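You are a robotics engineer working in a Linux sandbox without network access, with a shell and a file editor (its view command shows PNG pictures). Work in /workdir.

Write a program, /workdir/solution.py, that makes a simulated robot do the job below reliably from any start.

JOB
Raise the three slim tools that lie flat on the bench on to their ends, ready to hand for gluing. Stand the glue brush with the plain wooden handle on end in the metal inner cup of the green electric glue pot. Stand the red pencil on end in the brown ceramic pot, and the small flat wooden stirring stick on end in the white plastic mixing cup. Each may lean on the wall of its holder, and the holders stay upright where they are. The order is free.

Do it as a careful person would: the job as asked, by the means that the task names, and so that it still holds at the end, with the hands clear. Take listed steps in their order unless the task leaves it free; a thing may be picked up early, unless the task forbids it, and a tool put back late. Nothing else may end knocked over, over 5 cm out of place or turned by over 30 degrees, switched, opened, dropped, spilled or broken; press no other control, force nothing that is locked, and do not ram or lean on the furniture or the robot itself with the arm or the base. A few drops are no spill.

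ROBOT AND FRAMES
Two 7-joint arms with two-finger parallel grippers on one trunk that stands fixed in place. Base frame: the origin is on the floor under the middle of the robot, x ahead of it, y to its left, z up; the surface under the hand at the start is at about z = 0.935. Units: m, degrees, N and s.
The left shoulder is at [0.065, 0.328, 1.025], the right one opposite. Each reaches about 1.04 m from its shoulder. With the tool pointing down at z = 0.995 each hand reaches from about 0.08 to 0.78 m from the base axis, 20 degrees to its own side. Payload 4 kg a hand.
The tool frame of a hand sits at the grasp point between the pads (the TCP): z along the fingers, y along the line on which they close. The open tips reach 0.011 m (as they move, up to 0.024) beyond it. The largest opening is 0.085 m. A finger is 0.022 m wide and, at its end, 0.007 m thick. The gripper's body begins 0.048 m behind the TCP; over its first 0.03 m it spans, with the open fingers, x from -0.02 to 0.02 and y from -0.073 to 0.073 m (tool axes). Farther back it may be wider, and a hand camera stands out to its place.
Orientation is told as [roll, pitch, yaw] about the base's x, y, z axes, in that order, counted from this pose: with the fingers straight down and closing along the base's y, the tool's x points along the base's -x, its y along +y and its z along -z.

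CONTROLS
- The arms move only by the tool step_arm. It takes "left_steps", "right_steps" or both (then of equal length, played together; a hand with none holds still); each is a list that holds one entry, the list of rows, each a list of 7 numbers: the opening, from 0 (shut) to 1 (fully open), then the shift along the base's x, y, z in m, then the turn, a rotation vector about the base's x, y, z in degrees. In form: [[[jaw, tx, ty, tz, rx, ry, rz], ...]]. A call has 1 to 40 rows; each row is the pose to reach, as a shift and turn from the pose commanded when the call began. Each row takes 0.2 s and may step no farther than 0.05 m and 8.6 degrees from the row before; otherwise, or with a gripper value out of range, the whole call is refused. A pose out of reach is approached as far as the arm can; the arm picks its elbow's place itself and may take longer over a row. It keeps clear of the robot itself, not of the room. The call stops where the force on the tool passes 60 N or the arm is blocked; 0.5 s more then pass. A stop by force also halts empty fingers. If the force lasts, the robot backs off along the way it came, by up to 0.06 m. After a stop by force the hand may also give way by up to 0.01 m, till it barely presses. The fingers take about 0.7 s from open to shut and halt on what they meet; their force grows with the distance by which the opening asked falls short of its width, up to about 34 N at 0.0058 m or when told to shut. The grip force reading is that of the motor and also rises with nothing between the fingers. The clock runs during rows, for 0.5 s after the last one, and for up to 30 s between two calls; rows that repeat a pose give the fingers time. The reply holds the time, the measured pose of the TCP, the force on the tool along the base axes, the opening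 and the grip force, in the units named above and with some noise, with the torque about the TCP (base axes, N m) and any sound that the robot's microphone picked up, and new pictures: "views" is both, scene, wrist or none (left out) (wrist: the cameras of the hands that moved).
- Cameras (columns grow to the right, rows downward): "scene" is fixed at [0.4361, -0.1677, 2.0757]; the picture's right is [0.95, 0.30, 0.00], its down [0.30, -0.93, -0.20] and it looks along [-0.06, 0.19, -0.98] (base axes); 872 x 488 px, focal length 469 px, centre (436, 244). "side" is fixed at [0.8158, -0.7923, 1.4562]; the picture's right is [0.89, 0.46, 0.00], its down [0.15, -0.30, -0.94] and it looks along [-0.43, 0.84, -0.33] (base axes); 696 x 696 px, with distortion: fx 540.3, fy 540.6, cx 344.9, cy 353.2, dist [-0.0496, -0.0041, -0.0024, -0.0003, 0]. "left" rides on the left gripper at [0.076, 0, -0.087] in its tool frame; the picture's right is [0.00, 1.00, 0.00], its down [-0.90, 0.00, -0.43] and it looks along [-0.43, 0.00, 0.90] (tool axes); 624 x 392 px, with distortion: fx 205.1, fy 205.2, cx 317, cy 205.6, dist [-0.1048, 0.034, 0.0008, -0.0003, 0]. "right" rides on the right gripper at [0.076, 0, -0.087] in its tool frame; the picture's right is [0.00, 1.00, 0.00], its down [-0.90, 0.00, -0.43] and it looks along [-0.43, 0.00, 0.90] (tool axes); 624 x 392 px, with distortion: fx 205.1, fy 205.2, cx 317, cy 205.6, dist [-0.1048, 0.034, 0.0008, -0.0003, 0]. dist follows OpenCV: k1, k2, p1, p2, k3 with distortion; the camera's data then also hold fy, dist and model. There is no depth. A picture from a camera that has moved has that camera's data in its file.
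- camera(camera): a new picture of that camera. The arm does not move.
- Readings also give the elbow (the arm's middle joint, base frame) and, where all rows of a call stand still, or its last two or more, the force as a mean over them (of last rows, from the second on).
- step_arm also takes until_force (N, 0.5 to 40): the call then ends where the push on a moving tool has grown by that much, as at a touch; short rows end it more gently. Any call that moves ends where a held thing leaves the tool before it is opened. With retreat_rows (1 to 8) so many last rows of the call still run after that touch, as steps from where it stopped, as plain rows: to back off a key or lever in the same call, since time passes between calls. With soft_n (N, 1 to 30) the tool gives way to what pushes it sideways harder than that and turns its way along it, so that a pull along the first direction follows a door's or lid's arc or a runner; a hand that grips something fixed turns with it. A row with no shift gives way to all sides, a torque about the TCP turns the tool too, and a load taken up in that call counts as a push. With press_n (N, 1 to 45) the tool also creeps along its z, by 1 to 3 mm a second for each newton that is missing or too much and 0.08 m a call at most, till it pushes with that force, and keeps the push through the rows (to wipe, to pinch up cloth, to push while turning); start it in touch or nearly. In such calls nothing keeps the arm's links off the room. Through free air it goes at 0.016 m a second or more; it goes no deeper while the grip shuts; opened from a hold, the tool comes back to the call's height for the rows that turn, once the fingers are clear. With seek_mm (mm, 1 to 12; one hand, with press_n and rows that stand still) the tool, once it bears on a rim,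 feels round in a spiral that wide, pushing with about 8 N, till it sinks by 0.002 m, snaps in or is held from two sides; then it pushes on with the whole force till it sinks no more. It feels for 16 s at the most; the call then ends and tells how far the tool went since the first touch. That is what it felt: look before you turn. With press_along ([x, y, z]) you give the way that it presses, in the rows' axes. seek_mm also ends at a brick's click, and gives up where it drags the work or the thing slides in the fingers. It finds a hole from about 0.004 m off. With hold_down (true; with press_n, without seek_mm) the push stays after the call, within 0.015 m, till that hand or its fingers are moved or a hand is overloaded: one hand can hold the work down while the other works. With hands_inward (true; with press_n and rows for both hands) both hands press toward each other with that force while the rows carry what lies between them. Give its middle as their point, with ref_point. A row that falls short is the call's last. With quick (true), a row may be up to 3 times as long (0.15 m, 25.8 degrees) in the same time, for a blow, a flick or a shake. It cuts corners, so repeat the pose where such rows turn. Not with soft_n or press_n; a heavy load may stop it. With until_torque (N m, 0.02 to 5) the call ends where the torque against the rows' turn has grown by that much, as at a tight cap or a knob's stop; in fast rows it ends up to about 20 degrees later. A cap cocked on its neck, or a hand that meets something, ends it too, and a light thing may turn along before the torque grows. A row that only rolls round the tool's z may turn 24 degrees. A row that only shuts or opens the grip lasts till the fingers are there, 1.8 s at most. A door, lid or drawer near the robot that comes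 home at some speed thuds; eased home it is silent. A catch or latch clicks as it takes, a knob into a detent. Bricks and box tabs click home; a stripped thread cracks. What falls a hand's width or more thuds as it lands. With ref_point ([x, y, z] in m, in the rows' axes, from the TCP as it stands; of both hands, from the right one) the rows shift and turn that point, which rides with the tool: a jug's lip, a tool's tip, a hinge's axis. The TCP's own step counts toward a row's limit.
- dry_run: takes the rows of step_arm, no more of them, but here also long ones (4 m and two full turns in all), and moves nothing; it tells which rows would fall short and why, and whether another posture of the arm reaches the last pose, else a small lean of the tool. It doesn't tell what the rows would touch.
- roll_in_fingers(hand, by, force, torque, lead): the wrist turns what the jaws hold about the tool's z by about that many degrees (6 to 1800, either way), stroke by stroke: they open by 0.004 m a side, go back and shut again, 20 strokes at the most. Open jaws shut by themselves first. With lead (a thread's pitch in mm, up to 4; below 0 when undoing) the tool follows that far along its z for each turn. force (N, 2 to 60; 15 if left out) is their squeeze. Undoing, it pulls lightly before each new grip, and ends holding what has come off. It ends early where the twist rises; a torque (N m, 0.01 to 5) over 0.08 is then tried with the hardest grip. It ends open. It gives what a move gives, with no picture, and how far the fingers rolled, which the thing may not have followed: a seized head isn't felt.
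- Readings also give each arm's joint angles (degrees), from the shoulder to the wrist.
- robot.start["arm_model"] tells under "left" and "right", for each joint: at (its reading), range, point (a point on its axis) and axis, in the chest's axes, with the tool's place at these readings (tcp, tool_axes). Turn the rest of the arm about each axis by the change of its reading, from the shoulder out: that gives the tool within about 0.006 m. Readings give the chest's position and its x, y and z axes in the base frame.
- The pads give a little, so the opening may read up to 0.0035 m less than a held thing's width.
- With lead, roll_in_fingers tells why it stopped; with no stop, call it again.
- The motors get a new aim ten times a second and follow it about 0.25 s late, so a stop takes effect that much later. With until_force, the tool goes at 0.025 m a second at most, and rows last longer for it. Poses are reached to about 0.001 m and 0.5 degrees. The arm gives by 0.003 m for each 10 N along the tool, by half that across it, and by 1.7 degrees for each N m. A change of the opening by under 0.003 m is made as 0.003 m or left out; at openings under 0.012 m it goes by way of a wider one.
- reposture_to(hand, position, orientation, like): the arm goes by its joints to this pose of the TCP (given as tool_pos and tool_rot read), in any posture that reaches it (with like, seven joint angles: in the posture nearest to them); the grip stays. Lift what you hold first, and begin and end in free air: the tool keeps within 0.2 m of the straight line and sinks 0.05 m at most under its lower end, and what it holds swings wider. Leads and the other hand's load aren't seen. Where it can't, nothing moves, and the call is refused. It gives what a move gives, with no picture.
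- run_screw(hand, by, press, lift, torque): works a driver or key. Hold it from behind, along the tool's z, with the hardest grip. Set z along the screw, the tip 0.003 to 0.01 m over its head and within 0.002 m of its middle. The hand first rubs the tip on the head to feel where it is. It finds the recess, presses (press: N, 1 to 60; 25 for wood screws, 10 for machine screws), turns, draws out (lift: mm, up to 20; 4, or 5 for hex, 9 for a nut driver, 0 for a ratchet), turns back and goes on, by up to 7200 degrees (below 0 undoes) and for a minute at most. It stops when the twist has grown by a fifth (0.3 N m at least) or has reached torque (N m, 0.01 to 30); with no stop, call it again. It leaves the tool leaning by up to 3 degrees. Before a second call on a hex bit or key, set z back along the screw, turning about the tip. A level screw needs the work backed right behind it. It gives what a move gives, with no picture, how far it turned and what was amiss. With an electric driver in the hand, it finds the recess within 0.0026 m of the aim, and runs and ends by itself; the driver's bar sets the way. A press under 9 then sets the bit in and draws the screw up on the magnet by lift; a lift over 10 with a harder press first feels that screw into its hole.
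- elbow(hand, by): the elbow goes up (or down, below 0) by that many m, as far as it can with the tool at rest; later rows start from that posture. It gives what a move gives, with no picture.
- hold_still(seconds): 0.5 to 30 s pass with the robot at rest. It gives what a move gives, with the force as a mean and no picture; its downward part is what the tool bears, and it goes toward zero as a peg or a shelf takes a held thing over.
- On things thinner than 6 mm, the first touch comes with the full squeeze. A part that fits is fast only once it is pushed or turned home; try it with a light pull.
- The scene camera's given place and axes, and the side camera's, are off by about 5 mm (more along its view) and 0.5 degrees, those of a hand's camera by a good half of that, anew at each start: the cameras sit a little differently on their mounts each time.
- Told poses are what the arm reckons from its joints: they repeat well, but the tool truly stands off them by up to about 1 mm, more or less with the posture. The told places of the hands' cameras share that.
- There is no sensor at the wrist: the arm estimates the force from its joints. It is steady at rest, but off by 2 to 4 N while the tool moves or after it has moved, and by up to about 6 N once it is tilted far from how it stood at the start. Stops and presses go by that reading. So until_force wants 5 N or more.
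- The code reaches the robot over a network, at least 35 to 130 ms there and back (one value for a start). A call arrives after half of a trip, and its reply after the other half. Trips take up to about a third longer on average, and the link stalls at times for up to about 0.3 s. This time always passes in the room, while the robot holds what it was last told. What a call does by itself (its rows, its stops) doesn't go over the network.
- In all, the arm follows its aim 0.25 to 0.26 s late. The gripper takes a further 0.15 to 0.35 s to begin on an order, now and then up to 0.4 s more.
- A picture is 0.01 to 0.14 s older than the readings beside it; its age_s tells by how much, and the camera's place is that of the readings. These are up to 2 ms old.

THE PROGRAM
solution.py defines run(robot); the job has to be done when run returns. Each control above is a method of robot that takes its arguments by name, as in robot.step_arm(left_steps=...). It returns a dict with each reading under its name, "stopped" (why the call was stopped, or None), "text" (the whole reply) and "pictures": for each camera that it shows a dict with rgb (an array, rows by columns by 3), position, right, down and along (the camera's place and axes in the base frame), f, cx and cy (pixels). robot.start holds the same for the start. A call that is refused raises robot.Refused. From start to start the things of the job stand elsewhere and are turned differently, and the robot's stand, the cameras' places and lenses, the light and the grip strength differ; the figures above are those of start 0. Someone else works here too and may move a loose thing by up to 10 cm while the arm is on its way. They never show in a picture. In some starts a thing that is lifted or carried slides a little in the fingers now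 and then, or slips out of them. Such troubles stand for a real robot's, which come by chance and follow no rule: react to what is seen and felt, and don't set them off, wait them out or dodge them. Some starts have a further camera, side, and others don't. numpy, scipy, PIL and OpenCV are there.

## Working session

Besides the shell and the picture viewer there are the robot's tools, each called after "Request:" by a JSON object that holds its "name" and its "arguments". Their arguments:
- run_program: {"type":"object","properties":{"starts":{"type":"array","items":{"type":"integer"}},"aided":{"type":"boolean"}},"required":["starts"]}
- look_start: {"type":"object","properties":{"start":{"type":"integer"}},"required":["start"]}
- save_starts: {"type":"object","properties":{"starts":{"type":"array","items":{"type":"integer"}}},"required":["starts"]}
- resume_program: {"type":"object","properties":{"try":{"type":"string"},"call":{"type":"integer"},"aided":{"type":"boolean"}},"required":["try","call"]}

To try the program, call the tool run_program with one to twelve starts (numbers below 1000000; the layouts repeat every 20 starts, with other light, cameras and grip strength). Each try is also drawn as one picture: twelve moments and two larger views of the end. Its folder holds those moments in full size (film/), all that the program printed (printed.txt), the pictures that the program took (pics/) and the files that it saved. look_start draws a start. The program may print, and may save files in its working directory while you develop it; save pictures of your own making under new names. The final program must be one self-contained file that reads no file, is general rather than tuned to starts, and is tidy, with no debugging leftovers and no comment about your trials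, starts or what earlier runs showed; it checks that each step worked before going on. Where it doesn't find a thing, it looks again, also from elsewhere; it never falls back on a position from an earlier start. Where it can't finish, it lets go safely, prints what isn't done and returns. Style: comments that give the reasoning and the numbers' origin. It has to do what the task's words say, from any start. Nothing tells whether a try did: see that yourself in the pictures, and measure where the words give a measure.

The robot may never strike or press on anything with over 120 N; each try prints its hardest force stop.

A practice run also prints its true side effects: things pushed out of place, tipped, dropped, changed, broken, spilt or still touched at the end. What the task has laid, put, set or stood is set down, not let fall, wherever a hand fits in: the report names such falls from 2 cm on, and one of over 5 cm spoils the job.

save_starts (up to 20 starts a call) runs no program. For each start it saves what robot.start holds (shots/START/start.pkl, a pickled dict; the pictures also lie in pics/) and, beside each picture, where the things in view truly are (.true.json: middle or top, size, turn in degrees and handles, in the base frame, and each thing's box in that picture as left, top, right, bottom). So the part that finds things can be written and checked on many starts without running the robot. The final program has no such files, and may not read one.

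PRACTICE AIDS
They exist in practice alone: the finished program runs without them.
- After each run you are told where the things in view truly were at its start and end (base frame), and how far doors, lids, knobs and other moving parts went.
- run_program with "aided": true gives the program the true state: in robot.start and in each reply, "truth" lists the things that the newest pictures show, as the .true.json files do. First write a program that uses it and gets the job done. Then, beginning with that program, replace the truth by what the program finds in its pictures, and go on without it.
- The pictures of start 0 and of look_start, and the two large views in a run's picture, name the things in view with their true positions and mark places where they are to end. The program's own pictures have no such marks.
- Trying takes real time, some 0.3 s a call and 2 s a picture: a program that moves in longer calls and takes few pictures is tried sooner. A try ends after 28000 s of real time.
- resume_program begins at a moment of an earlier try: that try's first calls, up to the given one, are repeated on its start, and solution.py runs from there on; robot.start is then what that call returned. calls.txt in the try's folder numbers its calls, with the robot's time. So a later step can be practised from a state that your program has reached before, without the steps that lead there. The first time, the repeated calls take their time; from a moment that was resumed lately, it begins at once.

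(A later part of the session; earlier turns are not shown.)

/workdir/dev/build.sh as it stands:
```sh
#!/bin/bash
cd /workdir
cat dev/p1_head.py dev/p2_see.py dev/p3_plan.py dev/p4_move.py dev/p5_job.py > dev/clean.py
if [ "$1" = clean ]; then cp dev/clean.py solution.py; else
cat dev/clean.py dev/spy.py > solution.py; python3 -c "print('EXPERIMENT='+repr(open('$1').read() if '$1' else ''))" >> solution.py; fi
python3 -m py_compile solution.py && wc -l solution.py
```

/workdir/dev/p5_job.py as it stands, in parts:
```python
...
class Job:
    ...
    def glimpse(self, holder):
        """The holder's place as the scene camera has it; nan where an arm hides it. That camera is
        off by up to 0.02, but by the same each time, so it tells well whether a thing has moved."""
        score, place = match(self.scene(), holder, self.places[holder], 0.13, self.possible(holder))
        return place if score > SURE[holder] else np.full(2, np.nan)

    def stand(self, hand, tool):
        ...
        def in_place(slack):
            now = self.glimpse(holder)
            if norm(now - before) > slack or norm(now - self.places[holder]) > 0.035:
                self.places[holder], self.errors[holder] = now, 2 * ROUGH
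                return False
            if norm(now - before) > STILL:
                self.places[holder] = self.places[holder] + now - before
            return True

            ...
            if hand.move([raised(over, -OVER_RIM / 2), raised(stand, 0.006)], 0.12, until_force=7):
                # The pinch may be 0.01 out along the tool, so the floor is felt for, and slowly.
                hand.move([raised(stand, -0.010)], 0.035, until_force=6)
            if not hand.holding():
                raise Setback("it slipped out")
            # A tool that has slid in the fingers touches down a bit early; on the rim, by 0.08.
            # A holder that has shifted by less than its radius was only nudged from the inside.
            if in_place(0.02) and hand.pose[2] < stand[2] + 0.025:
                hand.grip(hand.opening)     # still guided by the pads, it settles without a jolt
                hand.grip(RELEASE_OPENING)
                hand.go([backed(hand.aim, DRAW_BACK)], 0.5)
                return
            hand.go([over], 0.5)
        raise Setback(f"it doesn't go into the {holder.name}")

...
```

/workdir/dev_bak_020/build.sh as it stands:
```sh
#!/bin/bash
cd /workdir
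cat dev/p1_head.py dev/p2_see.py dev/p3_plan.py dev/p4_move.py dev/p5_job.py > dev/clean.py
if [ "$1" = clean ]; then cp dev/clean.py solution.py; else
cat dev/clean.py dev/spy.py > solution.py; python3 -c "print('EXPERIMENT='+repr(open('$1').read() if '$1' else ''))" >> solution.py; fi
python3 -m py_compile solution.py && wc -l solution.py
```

```bash
cd /workdir && for d in runs/0*_start*; do n=${d:5:3}; [ $((10#$n)) -ge 14 ] || continue; [ -f $d/lines.txt ] || continue; head -c 6 $d/lines.txt | grep -q '   0.0' || continue; grep -h 'STOP.*left the tool' $d/lines.txt | awk -v d=$d '{print d,$3,$4,$5}'; done > /tmp/slips.txt; wc -l /tmp/slips.txt; awk '{print $2}' /tmp/slips.txt | sort | uniq -c; grep -v lift /tmp/slips.txt; n=0; for d in runs/0*_start*; do k=${d:5:3}; [ $((10#$k)) -ge 14 ] && [ -f $d/lines.txt ] && head -c 6 $d/lines.txt | grep -q '   0.0' && n=$((n+1)); done; echo runs $n
```

```text
50 /tmp/slips.txt
     30 fetch/lift
      8 fetch/lift/lift
      5 fetch/pinch
      6 stand/bring
      1 stopped
runs/014_start23 fetch/pinch stopped in
runs/014_start23 fetch/pinch stopped in
runs/014_start31 fetch/pinch stopped in
runs/014_start32 fetch/pinch stopped in
runs/014_start32 fetch/pinch stopped in
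runs/015_start32 stand/bring stopped in
runs/016_start32 stopped in row
runs/018_start48 stand/bring stopped in
runs/018_start55 stand/bring stopped in
runs/025_start38 stand/bring stopped in
runs/028_start111 stand/bring stopped in
runs/041_start124 stand/bring stopped in
runs 85
```

```bash
cd /workdir && python3 - <<'EOF'
p='dev/p5_job.py'; s=open(p).read()
a='''        """The holder's place as the scene camera has it; nan where an arm hides it. That camera is
        off by up to 0.02, but by the same each time, so it tells well whether a thing has moved."""'''
b='''        """The holder's place as the scene camera has it; nan where an arm hides it. That camera is
        off by up to 0.03, but by the same each time, so it tells well whether a thing has moved."""'''
assert a in s; s=s.replace(a,b)
a='norm(now - self.places[holder]) > 0.035:'; assert a in s; s=s.replace(a,'norm(now - self.places[holder]) > 0.045:')
a='# still guided by the pads, it settles without a jolt'; assert a in s; s=s.replace(a,'# the squeeze comes off first, to let it settle gently')
open(p,'w').write(s)
EOF
bash dev/build.sh clean; awk 'length>100' solution.py; diff good/solution_030.py solution.py; python3 -m pyflakes solution.py 2>&1 | head
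```

```text
1343 solution.py
36c36
< POT = Holder("glue pot", 0.0535, BENCH + 0.150, 0.005, BENCH + 0.0535, 7.0, 0.027,
---
> POT = Holder("glue pot", 0.0535, BENCH + 0.150, 0.005, BENCH + 0.0535, 7.0, 0.028,
38c38
< JAR = Holder("brown pot", 0.028, BENCH + 0.085, 0.004, BENCH + 0.005, 5.7, 0.010,
---
> JAR = Holder("brown pot", 0.028, BENCH + 0.085, 0.004, BENCH + 0.005, 5.7, 0.012,
40c40
< CUP = Holder("mixing cup", 0.038, BENCH + 0.085, 0.003, BENCH + 0.005, 7.3, 0.0215,
---
> CUP = Holder("mixing cup", 0.038, BENCH + 0.085, 0.003, BENCH + 0.005, 6.0, 0.023,
733a734,754
> def mount_error(view, pose, opening):
>     """How far a hand's camera is from its told place, in the tool frame. The open fingertips are
>     at a known place and show dark, so it is the shift that lays their outline on the picture."""
>     half, reach = opening / 2, 0.011        # the open tips' reach beyond the TCP, from the task
>     # Across the tip's end, down its inner edge and back along the pad.
>     corners = np.array([[TIP_HALF, half + 0.006, reach], [TIP_HALF, half, reach],
>                         [-TIP_HALF, half, reach], [-TIP_HALF, half, -0.015]])
>     outward = 0.001 * np.repeat([[0.7, 0, 0.7], [0, -1, 0], [0, -1, 0]], 5, 0)
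>     outline, outward = (np.vstack([v, v * [1, -1, 1]])
>                         for v in (between(corners, [5, 5, 5]), outward))
>     span = np.arange(-0.015, 0.0151, 0.001)
>     shifts = np.column_stack(combinations(span, span, span))
>     outside, inside, deep = (view.at(to_world(pose, outline + k * outward - shifts[:, None]))
>                              for k in (1, -1, -3))
>     edge = np.sqrt(np.maximum(0, np.tanh(outside - inside)))
>     # The task puts the error at some 0.003, and more along the view; far more is hardly believed.
>     doubt = 0.002 * norm(shifts / [0.003, 0.003, 0.005], axis=1) ** 2
>     score = (edge - 0.3 * deep)[..., 0].mean(1) - doubt
>     return peak(score.reshape(3 * span.shape), shifts.reshape(3 * span.shape + (3,)))[1]
> 
> 
740a762
>         self.mount = mount_error(View(robot.start["pictures"][name]), self.pose, self.opening)
812c834,836
<         return View(self.robot.camera(camera=self.name)["pictures"][self.name], self.opening)
---
>         view = View(self.robot.camera(camera=self.name)["pictures"][self.name], self.opening)
>         view.position += axes_of(self.pose) @ self.mount
>         return view
1237c1261
<         off by up to 0.02, but by the same each time, so it tells well whether a thing has moved."""
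---
>         off by up to 0.03, but by the same each time, so it tells well whether a thing has moved."""
1245c1269
<             if norm(now - before) > slack or norm(now - self.places[holder]) > 0.035:
---
>             if norm(now - before) > slack or norm(now - self.places[holder]) > 0.045:
1267a1292
>                 hand.grip(hand.opening)     # the squeeze comes off first, to let it settle gently
python3.13: No module named pyflakes
```

Request:
{"name": "run_program", "arguments": {"starts": [130,131,132,133,134,135,136,137,138,139]}}

```text
start 130: the program ran to its end; ended at 194 s after 99 calls; force stops 0; side effects: none; picture: runs/042_start130/film.png
truly, at the start (base frame, m): glue brush middle [0.3, 0.233, 0.943], turned -90.0 degrees; glue pot liner middle [0.725, 0.15, 1.056], turned -90.0 degrees; stirring stick middle [0.296, 0.071, 0.938], turned 49.0 degrees; mixing cup middle [0.414, 0.141, 0.978], turned -102.0 degrees; pencil middle [0.346, -0.062, 0.939], turned -13.0 degrees; brush jar middle [0.402, -0.216, 0.977], turned 176.0 degrees; kitchen scale tare button middle [0.534, 0.425, 0.954], slid to -0.0 (shut 0.0, open 0.002); white keytop middle [0.6, -0.335, 0.956], turned -90.0 degrees; white keytop middle [0.6, -0.37, 0.956], turned -90.0 degrees; white keytop middle [0.6, -0.3, 0.956], turned -90.0 degrees; white keytop middle [0.6, -0.405, 0.956], turned -90.0 degrees; white keytop middle [0.6, -0.44, 0.956], turned -90.0 degrees; white keytop middle [0.6, -0.475, 0.956], turned -90.0 degrees; keytop rack middle [0.597, -0.44, 0.95], turned -90.0 degrees; white keytop middle [0.6, -0.51, 0.956], turned -90.0 degrees; white keytop middle [0.6, -0.545, 0.956], turned -90.0 degrees
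truly, at the end (base frame, m): glue brush middle [0.686, 0.137, 1.089], turned 112.0 degrees; glue pot liner middle [0.725, 0.15, 1.056], turned -90.0 degrees; stirring stick middle [0.413, 0.108, 1.019], turned 88.0 degrees; mixing cup middle [0.414, 0.14, 0.978], turned -103.0 degrees; pencil middle [0.411, -0.195, 1.024], turned -110.0 degrees; brush jar middle [0.402, -0.216, 0.977], turned 176.0 degrees; kitchen scale tare button middle [0.534, 0.425, 0.954], slid to -0.0 (shut 0.0, open 0.002); white keytop middle [0.6, -0.475, 0.956], turned -90.0 degrees; white keytop middle [0.6, -0.44, 0.956], turned -90.0 degrees; white keytop middle [0.6, -0.51, 0.956], turned -90.0 degrees; white keytop middle [0.6, -0.405, 0.956], turned -90.0 degrees; white keytop middle [0.6, -0.545, 0.956], turned -90.0 degrees; white keytop middle [0.6, -0.37, 0.956], turned -90.0 degrees; polishing rag middle [0.362, 0.745, 0.938], its own corners [[0.251, 0.832, 0.938], [0.278, 0.635, 0.941], [0.473, 0.661, 0.939], [0.449, 0.855, 0.938]], 100% lying open; white keytop middle [0.6, -0.58, 0.956], turned -90.0 degrees; white keytop middle [0.6, -0.335, 0.956], turned -90.0 degrees
truly, parts that move: kitchen scale tare button slides from 0 (shut) to 2 (open) mm: -0 at the start, -0 to -0 on the way, -0 at the end; glue pot switch turns from -14 (shut) to 14 (open) degrees: -14 at the start, -14 to -14 on the way, -14 at the end; dial turns from 0 (shut) to 355 (open) degrees: 0 at the start, 0 to 0 on the way, 0 at the end; ink pad lid turns from 0 (shut) to 165 (open) degrees: -0 at the start, -0 to -0 on the way, -0 at the end; jacket thermometer needle turns from 0 (shut) to 270 (open) degrees: 0 at the start, 0 to 0 on the way, 0 at the end; liner thermometer needle turns from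 0 (shut) to 270 (open) degrees: 0 at the start, 0 to 0 on the way, 0 at the end

start 131: the program ran to its end; ended at 227 s after 114 calls; force stops 0; side effects: none; picture: runs/042_start131/film.png
truly, at the start (base frame, m): glue brush middle [0.3, 0.233, 0.943], turned -90.0 degrees; glue pot liner middle [0.725, 0.15, 1.056], turned -90.0 degrees; stirring stick middle [0.262, 0.007, 0.938], turned -102.0 degrees; mixing cup middle [0.412, 0.129, 0.978], turned 14.0 degrees; pencil middle [0.317, -0.26, 0.939], turned 130.0 degrees; brush jar middle [0.414, 0.026, 0.977], turned 122.0 degrees; kitchen scale tare button middle [0.534, 0.425, 0.954], slid to -0.0 (shut 0.0, open 0.002); white keytop middle [0.6, -0.335, 0.956], turned -90.0 degrees; white keytop middle [0.6, -0.37, 0.956], turned -90.0 degrees; white keytop middle [0.6, -0.3, 0.956], turned -90.0 degrees; white keytop middle [0.6, -0.405, 0.956], turned -90.0 degrees; white keytop middle [0.6, -0.44, 0.956], turned -90.0 degrees; white keytop middle [0.6, -0.475, 0.956], turned -90.0 degrees; keytop rack middle [0.597, -0.44, 0.95], turned -90.0 degrees; white keytop middle [0.6, -0.51, 0.956], turned -90.0 degrees; white keytop middle [0.6, -0.545, 0.956], turned -90.0 degrees
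truly, at the end (base frame, m): glue brush middle [0.685, 0.138, 1.089], turned 119.0 degrees; glue pot liner middle [0.724, 0.151, 1.056], turned -89.0 degrees; stirring stick middle [0.356, 0.162, 1.019], turned 99.0 degrees; mixing cup middle [0.361, 0.13, 0.978], turned 14.0 degrees; pencil middle [0.412, 0.004, 1.024], turned -86.0 degrees; brush jar middle [0.414, 0.026, 0.977], turned 122.0 degrees; kitchen scale tare button middle [0.534, 0.425, 0.954], slid to -0.0 (shut 0.0, open 0.002); white keytop middle [0.6, -0.475, 0.956], turned -90.0 degrees; white keytop middle [0.6, -0.44, 0.956], turned -90.0 degrees; white keytop middle [0.6, -0.51, 0.956], turned -90.0 degrees; white keytop middle [0.6, -0.405, 0.956], turned -90.0 degrees; white keytop middle [0.6, -0.545, 0.956], turned -90.0 degrees; white keytop middle [0.6, -0.37, 0.956], turned -90.0 degrees; polishing rag middle [0.362, 0.745, 0.938], its own corners [[0.251, 0.832, 0.938], [0.278, 0.635, 0.941], [0.473, 0.661, 0.939], [0.449, 0.855, 0.938]], 100% lying open; white keytop middle [0.6, -0.58, 0.956], turned -90.0 degrees; white keytop middle [0.6, -0.335, 0.956], turned -90.0 degrees
truly, parts that move: kitchen scale tare button slides from 0 (shut) to 2 (open) mm: -0 at the start, -0 to -0 on the way, -0 at the end; glue pot switch turns from -14 (shut) to 14 (open) degrees: -14 at the start, -14 to -14 on the way, -14 at the end; dial turns from 0 (shut) to 355 (open) degrees: 0 at the start, 0 to 0 on the way, 0 at the end; ink pad lid turns from 0 (shut) to 165 (open) degrees: -0 at the start, -0 to -0 on the way, -0 at the end; jacket thermometer needle turns from 0 (shut) to 270 (open) degrees: 0 at the start, 0 to 0 on the way, 0 at the end
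Setback with the glue brush: the left hand didn't arrive (stopped in row 10 (left hand): the held thing left the tool; the commanded pose is now the measured one).

start 132: the program ran to its end; ended at 198 s after 98 calls; force stops 0; side effects: none; picture: runs/042_start132/film.png
truly, at the start (base frame, m): glue brush middle [0.35, 0.233, 0.943], turned -90.0 degrees; glue pot liner middle [0.775, 0.15, 1.056], turned -90.0 degrees; stirring stick middle [0.341, -0.009, 0.938], turned -43.0 degrees; mixing cup middle [0.4, 0.127, 0.978], turned -137.0 degrees; pencil middle [0.392, -0.404, 0.939], turned 24.0 degrees; brush jar middle [0.501, -0.313, 0.977], turned 153.0 degrees; kitchen scale tare button middle [0.584, 0.425, 0.954], slid to -0.0 (shut 0.0, open 0.002); white keytop middle [0.65, -0.335, 0.956], turned -90.0 degrees; white keytop middle [0.65, -0.37, 0.956], turned -90.0 degrees; white keytop middle [0.65, -0.3, 0.956], turned -90.0 degrees; white keytop middle [0.65, -0.405, 0.956], turned -90.0 degrees; white keytop middle [0.65, -0.44, 0.956], turned -90.0 degrees; white keytop middle [0.65, -0.475, 0.956], turned -90.0 degrees; keytop rack middle [0.647, -0.44, 0.95], turned -90.0 degrees; white keytop middle [0.65, -0.51, 0.956], turned -90.0 degrees; jacket thermometer needle middle [0.663, 0.18, 0.983], turned to 0.0 degrees (shut 0.0, open 270.0)
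truly, at the end (base frame, m): glue brush middle [0.741, 0.174, 1.089], turned 54.0 degrees; glue pot liner middle [0.775, 0.15, 1.056], turned -90.0 degrees; stirring stick middle [0.404, 0.094, 1.019], turned 96.0 degrees; mixing cup middle [0.4, 0.125, 0.978], turned -137.0 degrees; pencil middle [0.491, -0.333, 1.025], turned 69.0 degrees; brush jar middle [0.501, -0.313, 0.977], turned 153.0 degrees; kitchen scale tare button middle [0.584, 0.425, 0.954], slid to -0.0 (shut 0.0, open 0.002); polishing rag middle [0.412, 0.745, 0.938], its own corners [[0.301, 0.832, 0.938], [0.328, 0.635, 0.941], [0.523, 0.661, 0.939], [0.499, 0.855, 0.938]], 100% lying open; white keytop middle [0.65, -0.475, 0.956], turned -90.0 degrees; white keytop middle [0.65, -0.44, 0.956], turned -90.0 degrees; white keytop middle [0.65, -0.51, 0.956], turned -90.0 degrees; white keytop middle [0.65, -0.405, 0.956], turned -90.0 degrees; white keytop middle [0.65, -0.545, 0.956], turned -90.0 degrees; white keytop middle [0.65, -0.37, 0.956], turned -90.0 degrees; white keytop middle [0.65, -0.58, 0.956], turned -90.0 degrees; white keytop middle [0.65, -0.335, 0.956], turned -90.0 degrees
truly, parts that move: kitchen scale tare button slides from 0 (shut) to 2 (open) mm: -0 at the start, -0 to -0 on the way, -0 at the end; jacket thermometer needle turns from 0 (shut) to 270 (open) degrees: 0 at the start, 0 to 0 on the way, 0 at the end; dial turns from 0 (shut) to 355 (open) degrees: 0 at the start, 0 to 0 on the way, 0 at the end; glue pot switch turns from -14 (shut) to 14 (open) degrees: -14 at the start, -14 to -14 on the way, -14 at the end; liner thermometer needle turns from 0 (shut) to 270 (open) degrees: 0 at the start, 0 to 0 on the way, 0 at the end

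start 133: the program ran to its end; ended at 257 s after 124 calls; force stops 0; side effects: none; picture: runs/042_start133/film.png
truly, at the start (base frame, m): glue brush middle [0.3, 0.233, 0.943], turned -90.0 degrees; glue pot liner middle [0.725, 0.15, 1.056], turned -90.0 degrees; stirring stick middle [0.308, -0.01, 0.938], turned -101.0 degrees; mixing cup middle [0.41, 0.032, 0.978], turned 0.0 degrees; pencil middle [0.299, -0.219, 0.939], turned -171.0 degrees; brush jar middle [0.435, -0.174, 0.977], turned 170.0 degrees; kitchen scale tare button middle [0.534, 0.425, 0.954], slid to -0.0 (shut 0.0, open 0.002); white keytop middle [0.6, -0.335, 0.956], turned -90.0 degrees; white keytop middle [0.6, -0.37, 0.956], turned -90.0 degrees; white keytop middle [0.6, -0.3, 0.956], turned -90.0 degrees; white keytop middle [0.6, -0.405, 0.956], turned -90.0 degrees; white keytop middle [0.6, -0.44, 0.956], turned -90.0 degrees; white keytop middle [0.6, -0.475, 0.956], turned -90.0 degrees; keytop rack middle [0.597, -0.44, 0.95], turned -90.0 degrees; white keytop middle [0.6, -0.51, 0.956], turned -90.0 degrees; white keytop middle [0.6, -0.545, 0.956], turned -90.0 degrees
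truly, at the end (base frame, m): glue brush middle [0.685, 0.139, 1.089], turned -154.0 degrees; glue pot liner middle [0.725, 0.15, 1.056], turned -90.0 degrees; stirring stick middle [0.404, -0.001, 1.019], turned -100.0 degrees; mixing cup middle [0.41, 0.03, 0.978], turned 0.0 degrees; pencil middle [0.427, -0.195, 1.024], turned -109.0 degrees; brush jar middle [0.435, -0.174, 0.977], turned 170.0 degrees; kitchen scale tare button middle [0.534, 0.425, 0.954], slid to -0.0 (shut 0.0, open 0.002); white keytop middle [0.6, -0.475, 0.956], turned -90.0 degrees; white keytop middle [0.6, -0.44, 0.956], turned -90.0 degrees; white keytop middle [0.6, -0.51, 0.956], turned -90.0 degrees; white keytop middle [0.6, -0.405, 0.956], turned -90.0 degrees; white keytop middle [0.6, -0.545, 0.956], turned -90.0 degrees; white keytop middle [0.6, -0.37, 0.956], turned -90.0 degrees; polishing rag middle [0.362, 0.745, 0.938], its own corners [[0.251, 0.832, 0.938], [0.278, 0.635, 0.941], [0.473, 0.661, 0.939], [0.449, 0.855, 0.938]], 100% lying open; white keytop middle [0.6, -0.58, 0.956], turned -90.0 degrees; white keytop middle [0.6, -0.335, 0.956], turned -90.0 degrees
truly, parts that move: kitchen scale tare button slides from 0 (shut) to 2 (open) mm: -0 at the start, -0 to -0 on the way, -0 at the end; glue pot switch turns from -14 (shut) to 14 (open) degrees: -14 at the start, -14 to -14 on the way, -14 at the end; dial turns from 0 (shut) to 355 (open) degrees: 0 at the start, 0 to 0 on the way, 0 at the end; ink pad lid turns from 0 (shut) to 165 (open) degrees: -0 at the start, -0 to -0 on the way, -0 at the end; liner thermometer needle turns from 0 (shut) to 270 (open) degrees: 0 at the start, 0 to 0 on the way, 0 at the end; jacket thermometer needle turns from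 0 (shut) to 270 (open) degrees: 0 at the start, 0 to 0 on the way, 0 at the end
Setback with the glue brush: the left hand didn't arrive (stopped in row 7 (left hand): the held thing left the tool; the commanded pose is now the measured one).
Setback with the pencil: the right hand didn't arrive (out of reach).

start 134: the program ran to its end; ended at 357 s after 167 calls; force stops 0; side effects: none; picture: runs/042_start134/film.png
truly, at the start (base frame, m): glue brush middle [0.3, 0.233, 0.943], turned -90.0 degrees; glue pot liner middle [0.725, 0.15, 1.056], turned -90.0 degrees; stirring stick middle [0.359, 0.078, 0.938], turned 88.0 degrees; mixing cup middle [0.426, 0.001, 0.978], turned -3.0 degrees; pencil middle [0.36, -0.254, 0.939], turned -173.0 degrees; brush jar middle [0.32, -0.178, 0.977], turned -105.0 degrees; kitchen scale tare button middle [0.534, 0.425, 0.954], slid to -0.0 (shut 0.0, open 0.002); white keytop middle [0.6, -0.335, 0.956], turned -90.0 degrees; white keytop middle [0.6, -0.37, 0.956], turned -90.0 degrees; white keytop middle [0.6, -0.3, 0.956], turned -90.0 degrees; white keytop middle [0.6, -0.405, 0.956], turned -90.0 degrees; white keytop middle [0.6, -0.44, 0.956], turned -90.0 degrees; white keytop middle [0.6, -0.475, 0.956], turned -90.0 degrees; keytop rack middle [0.597, -0.44, 0.95], turned -90.0 degrees; white keytop middle [0.6, -0.51, 0.956], turned -90.0 degrees; white keytop middle [0.6, -0.545, 0.956], turned -90.0 degrees
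truly, at the end (base frame, m): glue brush middle [0.691, 0.174, 1.089], turned -116.0 degrees; glue pot liner middle [0.725, 0.15, 1.056], turned -90.0 degrees; stirring stick middle [0.398, 0.017, 1.019], turned 150.0 degrees; mixing cup middle [0.426, 0.001, 0.978], turned -3.0 degrees; pencil middle [0.302, -0.185, 1.016], turned -170.0 degrees; brush jar middle [0.32, -0.178, 0.977], turned -105.0 degrees; kitchen scale tare button middle [0.534, 0.425, 0.954], slid to -0.0 (shut 0.0, open 0.002); white keytop middle [0.6, -0.475, 0.956], turned -90.0 degrees; white keytop middle [0.6, -0.44, 0.956], turned -90.0 degrees; white keytop middle [0.6, -0.51, 0.956], turned -90.0 degrees; white keytop middle [0.6, -0.405, 0.956], turned -90.0 degrees; white keytop middle [0.6, -0.545, 0.956], turned -90.0 degrees; white keytop middle [0.6, -0.37, 0.956], turned -90.0 degrees; polishing rag middle [0.362, 0.745, 0.938], its own corners [[0.251, 0.832, 0.938], [0.278, 0.635, 0.941], [0.473, 0.661, 0.939], [0.449, 0.855, 0.938]], 100% lying open; white keytop middle [0.6, -0.58, 0.956], turned -90.0 degrees; white keytop middle [0.6, -0.335, 0.956], turned -90.0 degrees
truly, parts that move: kitchen scale tare button slides from 0 (shut) to 2 (open) mm: -0 at the start, -0 to -0 on the way, -0 at the end; dial turns from 0 (shut) to 355 (open) degrees: 0 at the start, 0 to 0 on the way, 0 at the end; glue pot switch turns from -14 (shut) to 14 (open) degrees: -14 at the start, -14 to -14 on the way, -14 at the end; jacket thermometer needle turns from 0 (shut) to 270 (open) degrees: 0 at the start, 0 to 0 on the way, 0 at the end; liner thermometer needle turns from 0 (shut) to 270 (open) degrees: 0 at the start, 0 to 0 on the way, 0 at the end
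Setback with the glue brush: the left hand didn't arrive (stopped in row 5 (left hand): the held thing left the tool; the commanded pose is now the measured one).
Setback with the glue brush: the left hand didn't arrive (stopped in row 6 (left hand): the held thing left the tool; the commanded pose is now the measured one).
Setback with the glue brush: the left hand didn't arrive (stopped in row 9 (left hand): the held thing left the tool; the commanded pose is now the measured one).

start 135: the program ran to its end; ended at 202 s after 100 calls; force stops 0; side effects: none; picture: runs/042_start135/film.png
truly, at the start (base frame, m): glue brush middle [0.3, 0.233, 0.943], turned -90.0 degrees; glue pot liner middle [0.725, 0.15, 1.056], turned -90.0 degrees; stirring stick middle [0.388, 0.014, 0.938], turned -159.0 degrees; mixing cup middle [0.387, 0.12, 0.978], turned -35.0 degrees; pencil middle [0.262, -0.06, 0.939], turned 81.0 degrees; brush jar middle [0.392, -0.214, 0.977], turned 163.0 degrees; kitchen scale tare button middle [0.534, 0.425, 0.954], slid to -0.0 (shut 0.0, open 0.002); white keytop middle [0.6, -0.335, 0.956], turned -90.0 degrees; white keytop middle [0.6, -0.37, 0.956], turned -90.0 degrees; white keytop middle [0.6, -0.3, 0.956], turned -90.0 degrees; white keytop middle [0.6, -0.405, 0.956], turned -90.0 degrees; white keytop middle [0.6, -0.44, 0.956], turned -90.0 degrees; white keytop middle [0.6, -0.475, 0.956], turned -90.0 degrees; keytop rack middle [0.597, -0.44, 0.95], turned -90.0 degrees; white keytop middle [0.6, -0.51, 0.956], turned -90.0 degrees; white keytop middle [0.6, -0.545, 0.956], turned -90.0 degrees
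truly, at the end (base frame, m): glue brush middle [0.686, 0.137, 1.088], turned 117.0 degrees; glue pot liner middle [0.725, 0.15, 1.056], turned -90.0 degrees; stirring stick middle [0.393, 0.088, 1.019], turned -78.0 degrees; mixing cup middle [0.387, 0.119, 0.978], turned -35.0 degrees; pencil middle [0.389, -0.236, 1.025], turned -100.0 degrees; brush jar middle [0.392, -0.214, 0.977], turned 163.0 degrees; kitchen scale tare button middle [0.534, 0.425, 0.954], slid to -0.0 (shut 0.0, open 0.002); white keytop middle [0.6, -0.475, 0.956], turned -90.0 degrees; white keytop middle [0.6, -0.44, 0.956], turned -90.0 degrees; white keytop middle [0.6, -0.405, 0.956], turned -90.0 degrees; white keytop middle [0.6, -0.545, 0.956], turned -90.0 degrees; white keytop middle [0.6, -0.37, 0.956], turned -90.0 degrees; polishing rag middle [0.362, 0.745, 0.938], its own corners [[0.251, 0.832, 0.938], [0.278, 0.635, 0.941], [0.473, 0.661, 0.939], [0.449, 0.855, 0.938]], 100% lying open; white keytop middle [0.6, -0.58, 0.956], turned -90.0 degrees; white keytop middle [0.6, -0.335, 0.956], turned -90.0 degrees; keytop rack middle [0.597, -0.44, 0.95], turned -90.0 degrees
truly, parts that move: kitchen scale tare button slides from 0 (shut) to 2 (open) mm: -0 at the start, -0 to -0 on the way, -0 at the end; glue pot switch turns from -14 (shut) to 14 (open) degrees: -14 at the start, -14 to -14 on the way, -14 at the end; ink pad lid turns from 0 (shut) to 165 (open) degrees: -0 at the start, -0 to -0 on the way, -0 at the end; dial turns from 0 (shut) to 355 (open) degrees: 0 at the start, 0 to 0 on the way, 0 at the end; liner thermometer needle turns from 0 (shut) to 270 (open) degrees: 0 at the start, 0 to 0 on the way, 0 at the end; jacket thermometer needle turns from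 0 (shut) to 270 (open) degrees: 0 at the start, 0 to 0 on the way, 0 at the end

start 136: the program ran to its end; ended at 286 s after 150 calls; force stops 0; side effects: none; picture: runs/042_start136/film.png
truly, at the start (base frame, m): glue brush middle [0.25, 0.233, 0.943], turned -90.0 degrees; glue pot liner middle [0.675, 0.15, 1.056], turned -90.0 degrees; stirring stick middle [0.239, -0.063, 0.938], turned -178.0 degrees; mixing cup middle [0.363, 0.014, 0.978], turned -58.0 degrees; pencil middle [0.26, -0.228, 0.939], turned 73.0 degrees; brush jar middle [0.382, -0.219, 0.977], turned -104.0 degrees; kitchen scale tare button middle [0.484, 0.425, 0.954], slid to -0.0 (shut 0.0, open 0.002); white keytop middle [0.55, -0.335, 0.956], turned -90.0 degrees; white keytop middle [0.55, -0.37, 0.956], turned -90.0 degrees; white keytop middle [0.55, -0.3, 0.956], turned -90.0 degrees; white keytop middle [0.55, -0.405, 0.956], turned -90.0 degrees; white keytop middle [0.55, -0.44, 0.956], turned -90.0 degrees; white keytop middle [0.55, -0.475, 0.956], turned -90.0 degrees; keytop rack middle [0.547, -0.44, 0.95], turned -90.0 degrees; white keytop middle [0.55, -0.51, 0.956], turned -90.0 degrees; kitchen scale middle [0.57, 0.48, 0.944], turned -90.0 degrees
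truly, at the end (base frame, m): glue brush middle [0.637, 0.134, 1.088], turned 67.0 degrees; glue pot liner middle [0.675, 0.15, 1.056], turned -90.0 degrees; stirring stick middle [0.365, 0.036, 1.006], turned 83.0 degrees; mixing cup middle [0.362, 0.014, 0.978], turned -58.0 degrees; pencil middle [0.374, -0.24, 1.025], turned -120.0 degrees; brush jar middle [0.382, -0.219, 0.977], turned -104.0 degrees; kitchen scale tare button middle [0.484, 0.425, 0.954], slid to -0.0 (shut 0.0, open 0.002); white keytop middle [0.55, -0.475, 0.956], turned -90.0 degrees; white keytop middle [0.55, -0.44, 0.956], turned -90.0 degrees; white keytop middle [0.55, -0.51, 0.956], turned -90.0 degrees; white keytop middle [0.55, -0.405, 0.956], turned -90.0 degrees; white keytop middle [0.55, -0.545, 0.956], turned -90.0 degrees; white keytop middle [0.55, -0.37, 0.956], turned -90.0 degrees; white keytop middle [0.55, -0.58, 0.956], turned -90.0 degrees; white keytop middle [0.55, -0.335, 0.956], turned -90.0 degrees; keytop rack middle [0.547, -0.44, 0.95], turned -90.0 degrees
truly, parts that move: kitchen scale tare button slides from 0 (shut) to 2 (open) mm: -0 at the start, -0 to -0 on the way, -0 at the end; glue pot switch turns from -14 (shut) to 14 (open) degrees: -14 at the start, -14 to -14 on the way, -14 at the end; ink pad lid turns from 0 (shut) to 165 (open) degrees: -0 at the start, -0 to -0 on the way, -0 at the end; jacket thermometer needle turns from 0 (shut) to 270 (open) degrees: 0 at the start, 0 to 0 on the way, 0 at the end; dial turns from 0 (shut) to 355 (open) degrees: 0 at the start, 0 to 0 on the way, 0 at the end
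Setback with the pencil: the right hand didn't arrive (stopped in row 8 (right hand): the held thing left the tool; the commanded pose is now the measured one).
Setback with the pencil: the right hand didn't arrive (stopped in row 6 (right hand): the held thing left the tool; the commanded pose is now the measured one).
Setback with the pencil: the right hand didn't arrive (stopped in row 6 (right hand): the held thing left the tool; the commanded pose is now the measured one).

start 137: the program ran to its end; ended at 178 s after 92 calls; force stops 0; side effects: none; picture: runs/042_start137/film.png
truly, at the start (base frame, m): glue brush middle [0.3, 0.233, 0.943], turned -90.0 degrees; glue pot liner middle [0.725, 0.15, 1.056], turned -90.0 degrees; stirring stick middle [0.304, 0.133, 0.938], turned 40.0 degrees; mixing cup middle [0.366, 0.003, 0.978], turned -44.0 degrees; pencil middle [0.26, -0.361, 0.939], turned -96.0 degrees; brush jar middle [0.401, -0.142, 0.977], turned -57.0 degrees; kitchen scale tare button middle [0.534, 0.425, 0.954], slid to -0.0 (shut 0.0, open 0.002); white keytop middle [0.6, -0.335, 0.956], turned -90.0 degrees; white keytop middle [0.6, -0.37, 0.956], turned -90.0 degrees; white keytop middle [0.6, -0.3, 0.956], turned -90.0 degrees; white keytop middle [0.6, -0.405, 0.956], turned -90.0 degrees; white keytop middle [0.6, -0.44, 0.956], turned -90.0 degrees; white keytop middle [0.6, -0.475, 0.956], turned -90.0 degrees; keytop rack middle [0.597, -0.44, 0.95], turned -90.0 degrees; white keytop middle [0.6, -0.51, 0.956], turned -90.0 degrees; white keytop middle [0.6, -0.545, 0.956], turned -90.0 degrees
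truly, at the end (base frame, m): glue brush middle [0.693, 0.177, 1.088], turned 56.0 degrees; glue pot liner middle [0.725, 0.15, 1.056], turned -90.0 degrees; stirring stick middle [0.36, 0.036, 1.019], turned -82.0 degrees; mixing cup middle [0.365, 0.004, 0.978], turned -44.0 degrees; pencil middle [0.399, -0.164, 1.024], turned 85.0 degrees; brush jar middle [0.401, -0.142, 0.977], turned -57.0 degrees; kitchen scale tare button middle [0.534, 0.425, 0.954], slid to -0.0 (shut 0.0, open 0.002); white keytop middle [0.6, -0.475, 0.956], turned -90.0 degrees; white keytop middle [0.6, -0.44, 0.956], turned -90.0 degrees; white keytop middle [0.6, -0.51, 0.956], turned -90.0 degrees; white keytop middle [0.6, -0.405, 0.956], turned -90.0 degrees; white keytop middle [0.6, -0.545, 0.956], turned -90.0 degrees; white keytop middle [0.6, -0.37, 0.956], turned -90.0 degrees; polishing rag middle [0.362, 0.745, 0.938], its own corners [[0.251, 0.832, 0.938], [0.278, 0.635, 0.941], [0.473, 0.661, 0.939], [0.449, 0.855, 0.938]], 100% lying open; white keytop middle [0.6, -0.58, 0.956], turned -90.0 degrees; white keytop middle [0.6, -0.335, 0.956], turned -90.0 degrees
truly, parts that move: kitchen scale tare button slides from 0 (shut) to 2 (open) mm: -0 at the start, -0 to -0 on the way, -0 at the end; dial turns from 0 (shut) to 355 (open) degrees: 0 at the start, 0 to 0 on the way, 0 at the end; glue pot switch turns from -14 (shut) to 14 (open) degrees: -14 at the start, -14 to -14 on the way, -14 at the end; liner thermometer needle turns from 0 (shut) to 270 (open) degrees: 0 at the start, 0 to 0 on the way, 0 at the end; jacket thermometer needle turns from 0 (shut) to 270 (open) degrees: 0 at the start, 0 to 0 on the way, 0 at the end

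start 138: the program ran to its end; ended at 182 s after 95 calls; force stops 0; side effects: none; picture: runs/042_start138/film.png
truly, at the start (base frame, m): glue brush middle [0.35, 0.183, 0.943], turned -90.0 degrees; glue pot liner middle [0.775, 0.1, 1.056], turned -90.0 degrees; stirring stick middle [0.333, 0.085, 0.938], turned -148.0 degrees; mixing cup middle [0.483, -0.051, 0.978], turned 179.0 degrees; pencil middle [0.403, -0.159, 0.939], turned -162.0 degrees; brush jar middle [0.463, -0.306, 0.977], turned -88.0 degrees; kitchen scale tare button middle [0.584, 0.375, 0.954], slid to -0.0 (shut 0.0, open 0.002); white keytop middle [0.65, -0.35, 0.956], turned -90.0 degrees; white keytop middle [0.65, -0.385, 0.956], turned -90.0 degrees; white keytop middle [0.65, -0.42, 0.956], turned -90.0 degrees; white keytop middle [0.65, -0.455, 0.956], turned -90.0 degrees; white keytop middle [0.65, -0.49, 0.956], turned -90.0 degrees; white keytop middle [0.65, -0.525, 0.956], turned -90.0 degrees; kitchen scale middle [0.67, 0.43, 0.944], turned -90.0 degrees; keytop rack middle [0.647, -0.49, 0.95], turned -90.0 degrees; white keytop middle [0.65, -0.56, 0.956], turned -90.0 degrees
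truly, at the end (base frame, m): glue brush middle [0.736, 0.114, 1.089], turned 70.0 degrees; glue pot liner middle [0.775, 0.1, 1.056], turned -90.0 degrees; stirring stick middle [0.472, -0.022, 1.019], turned 111.0 degrees; mixing cup middle [0.483, -0.051, 0.978], turned 179.0 degrees; pencil middle [0.447, -0.29, 1.024], turned 137.0 degrees; brush jar middle [0.463, -0.306, 0.977], turned -88.0 degrees; polishing rag middle [0.412, 0.695, 0.938], its own corners [[0.301, 0.782, 0.938], [0.328, 0.585, 0.941], [0.523, 0.611, 0.939], [0.499, 0.805, 0.938]], 100% lying open; kitchen scale tare button middle [0.584, 0.375, 0.954], slid to -0.0 (shut 0.0, open 0.002); white keytop middle [0.65, -0.455, 0.956], turned -90.0 degrees; white keytop middle [0.65, -0.49, 0.956], turned -90.0 degrees; white keytop middle [0.65, -0.42, 0.956], turned -90.0 degrees; white keytop middle [0.65, -0.525, 0.956], turned -90.0 degrees; white keytop middle [0.65, -0.385, 0.956], turned -90.0 degrees; white keytop middle [0.65, -0.56, 0.956], turned -90.0 degrees; white keytop middle [0.65, -0.35, 0.956], turned -90.0 degrees; sanding block middle [0.6, 0.63, 0.95], turned -10.0 degrees
truly, parts that move: kitchen scale tare button slides from 0 (shut) to 2 (open) mm: -0 at the start, -0 to -0 on the way, -0 at the end; dial turns from 0 (shut) to 355 (open) degrees: 0 at the start, 0 to 0 on the way, 0 at the end; glue pot switch turns from -14 (shut) to 14 (open) degrees: -14 at the start, -14 to -14 on the way, -14 at the end; jacket thermometer needle turns from 0 (shut) to 270 (open) degrees: 0 at the start, 0 to 0 on the way, 0 at the end; liner thermometer needle turns from 0 (shut) to 270 (open) degrees: 0 at the start, 0 to 0 on the way, 0 at the end

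start 139: the program ran to its end; ended at 206 s after 111 calls; force stops 0; side effects: none; picture: runs/042_start139/film.png
truly, at the start (base frame, m): glue brush middle [0.35, 0.233, 0.943], turned -90.0 degrees; glue pot liner middle [0.775, 0.15, 1.056], turned -90.0 degrees; stirring stick middle [0.45, -0.08, 0.938], turned -80.0 degrees; mixing cup middle [0.429, 0.089, 0.978], turned -65.0 degrees; pencil middle [0.448, -0.353, 0.939], turned 124.0 degrees; brush jar middle [0.479, -0.219, 0.977], turned -66.0 degrees; kitchen scale tare button middle [0.584, 0.425, 0.954], slid to -0.0 (shut 0.0, open 0.002); white keytop middle [0.65, -0.335, 0.956], turned -90.0 degrees; white keytop middle [0.65, -0.37, 0.956], turned -90.0 degrees; white keytop middle [0.65, -0.3, 0.956], turned -90.0 degrees; white keytop middle [0.65, -0.405, 0.956], turned -90.0 degrees; white keytop middle [0.65, -0.44, 0.956], turned -90.0 degrees; white keytop middle [0.65, -0.475, 0.956], turned -90.0 degrees; keytop rack middle [0.647, -0.44, 0.95], turned -90.0 degrees; white keytop middle [0.65, -0.51, 0.956], turned -90.0 degrees; white keytop middle [0.65, -0.545, 0.956], turned -90.0 degrees
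truly, at the end (base frame, m): glue brush middle [0.742, 0.176, 1.089], turned 51.0 degrees; glue pot liner middle [0.775, 0.15, 1.056], turned -90.0 degrees; stirring stick middle [0.425, 0.057, 1.019], turned 81.0 degrees; mixing cup middle [0.429, 0.089, 0.978], turned -64.0 degrees; pencil middle [0.47, -0.24, 1.025], turned -120.0 degrees; brush jar middle [0.479, -0.219, 0.977], turned -66.0 degrees; kitchen scale tare button middle [0.584, 0.425, 0.954], slid to -0.0 (shut 0.0, open 0.002); polishing rag middle [0.412, 0.745, 0.938], its own corners [[0.301, 0.832, 0.938], [0.328, 0.635, 0.941], [0.523, 0.661, 0.939], [0.499, 0.855, 0.938]], 100% lying open; white keytop middle [0.65, -0.475, 0.956], turned -90.0 degrees; white keytop middle [0.65, -0.44, 0.956], turned -90.0 degrees; white keytop middle [0.65, -0.51, 0.956], turned -90.0 degrees; white keytop middle [0.65, -0.405, 0.956], turned -90.0 degrees; white keytop middle [0.65, -0.545, 0.956], turned -90.0 degrees; white keytop middle [0.65, -0.37, 0.956], turned -90.0 degrees; white keytop middle [0.65, -0.58, 0.956], turned -90.0 degrees; white keytop middle [0.65, -0.335, 0.956], turned -90.0 degrees
truly, parts that move: kitchen scale tare button slides from 0 (shut) to 2 (open) mm: -0 at the start, -0 to -0 on the way, -0 at the end; dial turns from 0 (shut) to 355 (open) degrees: 0 at the start, 0 to 0 on the way, 0 at the end; glue pot switch turns from -14 (shut) to 14 (open) degrees: -14 at the start, -14 to -14 on the way, -14 at the end; liner thermometer needle turns from 0 (shut) to 270 (open) degrees: 0 at the start, 0 to 0 on the way, 0 at the end; jacket thermometer needle turns from 0 (shut) to 270 (open) degrees: 0 at the start, 0 to 0 on the way, 0 at the end
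```

View /workdir/runs/042_start131/film.png

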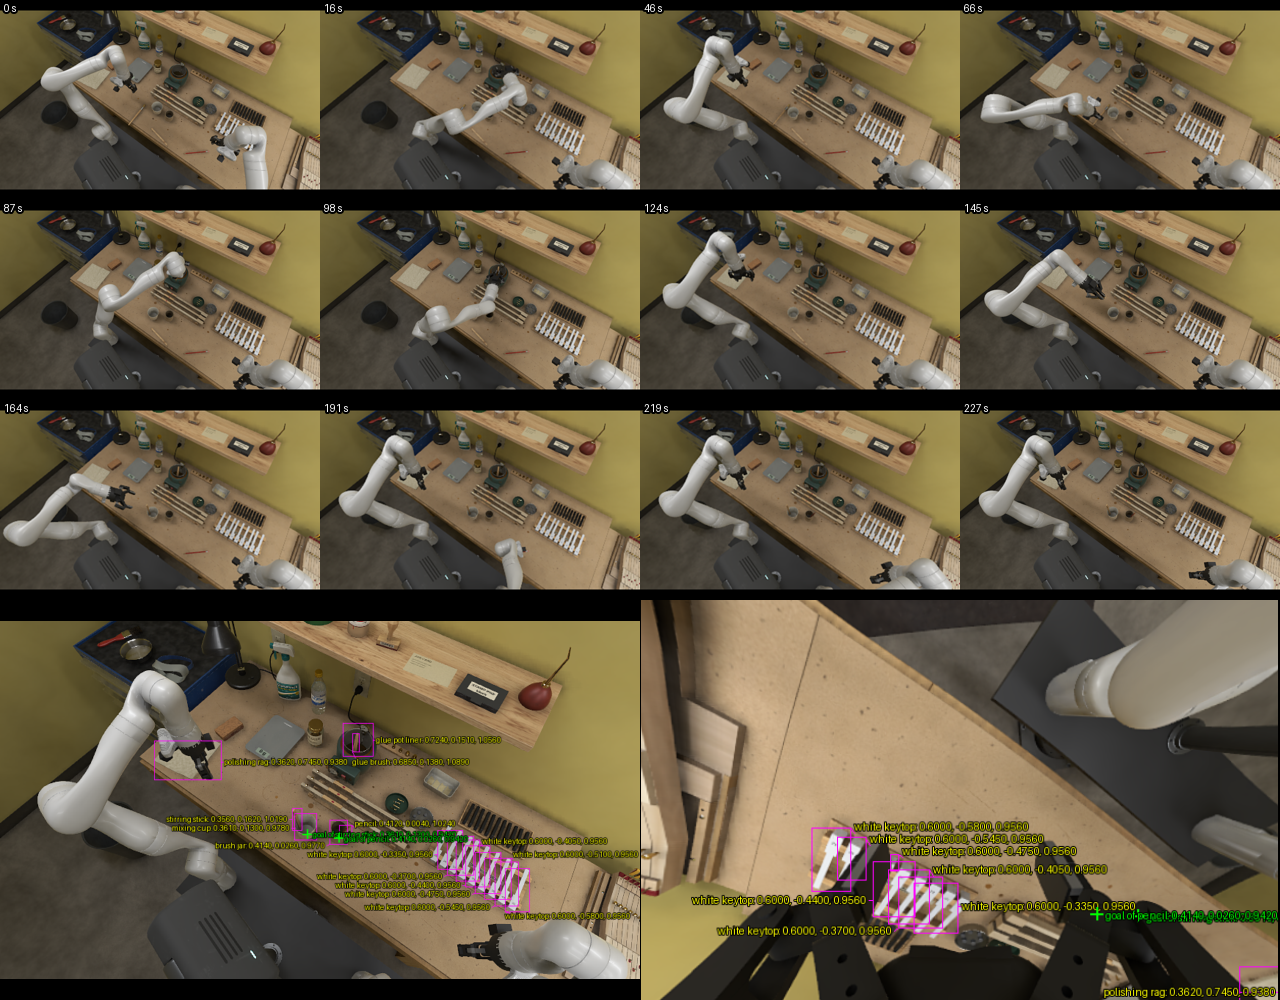

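```bash
cd /workdir && cp solution.py good/solution_042.py; ls runs/042_start131 runs/042_start131/pics | head -120; head -c 2500 runs/042_start131/calls.txt
```

```text
runs/042_start131:
calls.txt
film
film.png
pics
printed.txt
solution.py

runs/042_start131/pics:
000_left.json
000_left.png
000_right.json
000_right.png
000_scene.json
000_scene.png
000_side.json
000_side.png
004_scene.json
004_scene.png
007_left.json
007_left.png
009_left.json
009_left.png
012_left.json
012_left.png
016_left.json
016_left.png
019_left.json
019_left.png
027_scene.json
027_scene.png
030_left.json
030_left.png
032_left.json
032_left.png
035_left.json
035_left.png
039_left.json
039_left.png
042_left.json
042_left.png
045_left.json
045_left.png
048_left.json
048_left.png
050_left.json
050_left.png
051_scene.json
051_scene.png
053_left.json
053_left.png
054_scene.json
054_scene.png
058_scene.json
058_scene.png
063_left.json
063_left.png
065_left.json
065_left.png
068_scene.json
068_scene.png
072_left.json
072_left.png
076_left.json
076_left.png
079_left.json
079_left.png
082_left.json
082_left.png
084_left.json
084_left.png
085_scene.json
085_scene.png
087_left.json
087_left.png
088_scene.json
088_scene.png
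092_scene.json
092_scene.png
096_left.json
096_left.png
099_left.json
099_left.png
102_scene.json
102_scene.png
106_right.json
106_right.png
109_right.json
109_right.png
113_right.json
113_right.png
115_right.json
115_right.png
117_right.json
117_right.png
118_scene.json
118_scene.png
120_right.json
120_right.png
121_scene.json
121_scene.png
124_scene.json
124_scene.png
128_right.json
128_right.png
130_right.json
130_right.png
134_scene.json
134_scene.png
136_scene.json
136_scene.png
1 5.0 s step_arm
2 9.3 s step_arm
3 9.3 s camera
4 15.8 s step_arm
5 15.8 s camera
6 18.9 s step_arm
7 19.0 s camera
8 25.2 s step_arm
9 25.2 s camera
10 27.3 s step_arm
11 31.1 s step_arm
12 31.2 s camera
13 33.6 s step_arm
14 35.5 s step_arm
15 35.6 s camera
16 38.2 s step_arm
17 40.4 s step_arm
18 41.5 s step_arm
19 42.7 s step_arm
20 45.7 s step_arm
21 45.8 s camera
22 55.3 s step_arm
23 55.3 s camera
24 59.0 s step_arm
25 59.1 s camera
26 65.8 s step_arm
27 65.9 s camera
28 67.5 s step_arm
29 71.3 s step_arm
30 71.4 s camera
31 73.8 s step_arm
32 75.9 s step_arm
33 76.0 s camera
34 78.4 s step_arm
35 78.5 s camera
36 84.8 s step_arm
37 84.9 s camera
38 86.4 s step_arm
39 86.5 s camera
40 86.6 s camera
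41 88.6 s step_arm
42 88.7 s camera
43 88.8 s camera
44 95.0 s step_arm
45 98.2 s step_arm
46 98.3 s camera
47 99.9 s step_arm
48 102.0 s step_arm
49 103.8 s step_arm
50 103.9 s camera
51 106.1 s step_arm
52 106.2 s camera
53 109.9 s step_arm
54 110.0 s camera
55 124.1 s reposture_to
56 128.3 s step_arm
57 128.4 s camera
58 130.5 s step_arm
59 134.3 s step_arm
60 134.4 s camera
61 136.7 s step_arm
62 138.7 s step_arm
63 138.7 s camera
64 141.4 s step_arm
65 141.5 s camera
66 144.6 s step_arm
67 144.7 s camera
68 144.8 s camera
69 147.4 s step_arm
70 147.5 s camera
71 147.6 s camera
72 152.9 s step_arm
73 155.6 s step_arm
74 155.7 s camera
75 157.3 s step_arm
76 159.4 s step_arm
77 161.2 s step_arm
78 161.3 s camera
79 164.3 s step_arm
80 164.4 s camera
81 167.3 s step_arm
82 170.4 s reposture_to
83 170.5 s camera
84 175.6 s step_arm
85 181.0 s step_arm
86 181.1 s camera
87 182.4 s step_arm
88 186.2 s step_arm
89 186.2 s camera
90 189.0 s step_arm
91 191.2 s step_arm
92 191.2 s camera
93 193.6 s step_arm
94 193.7 s camera
95 197.3 s step_arm
96 197.3 s camera
97 197.4 s camera
98 199.7 s step_arm
99 199.7 s camera
100 199.8 s camera
101 205.2 s step_arm
102 207.5 s step_arm
103 207.6 s camera
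104 209.2 s step_arm
105 211.4 s step_arm
106 213.1 s step_arm
107 213.2 s camera
108 216.2 s step_arm
109 216.3 s camera
110 219.4 s step_arm
111 224.5 s reposture_to
112 224.6 s camera
113 226.5 s step_arm
114 226.5 s camera
```

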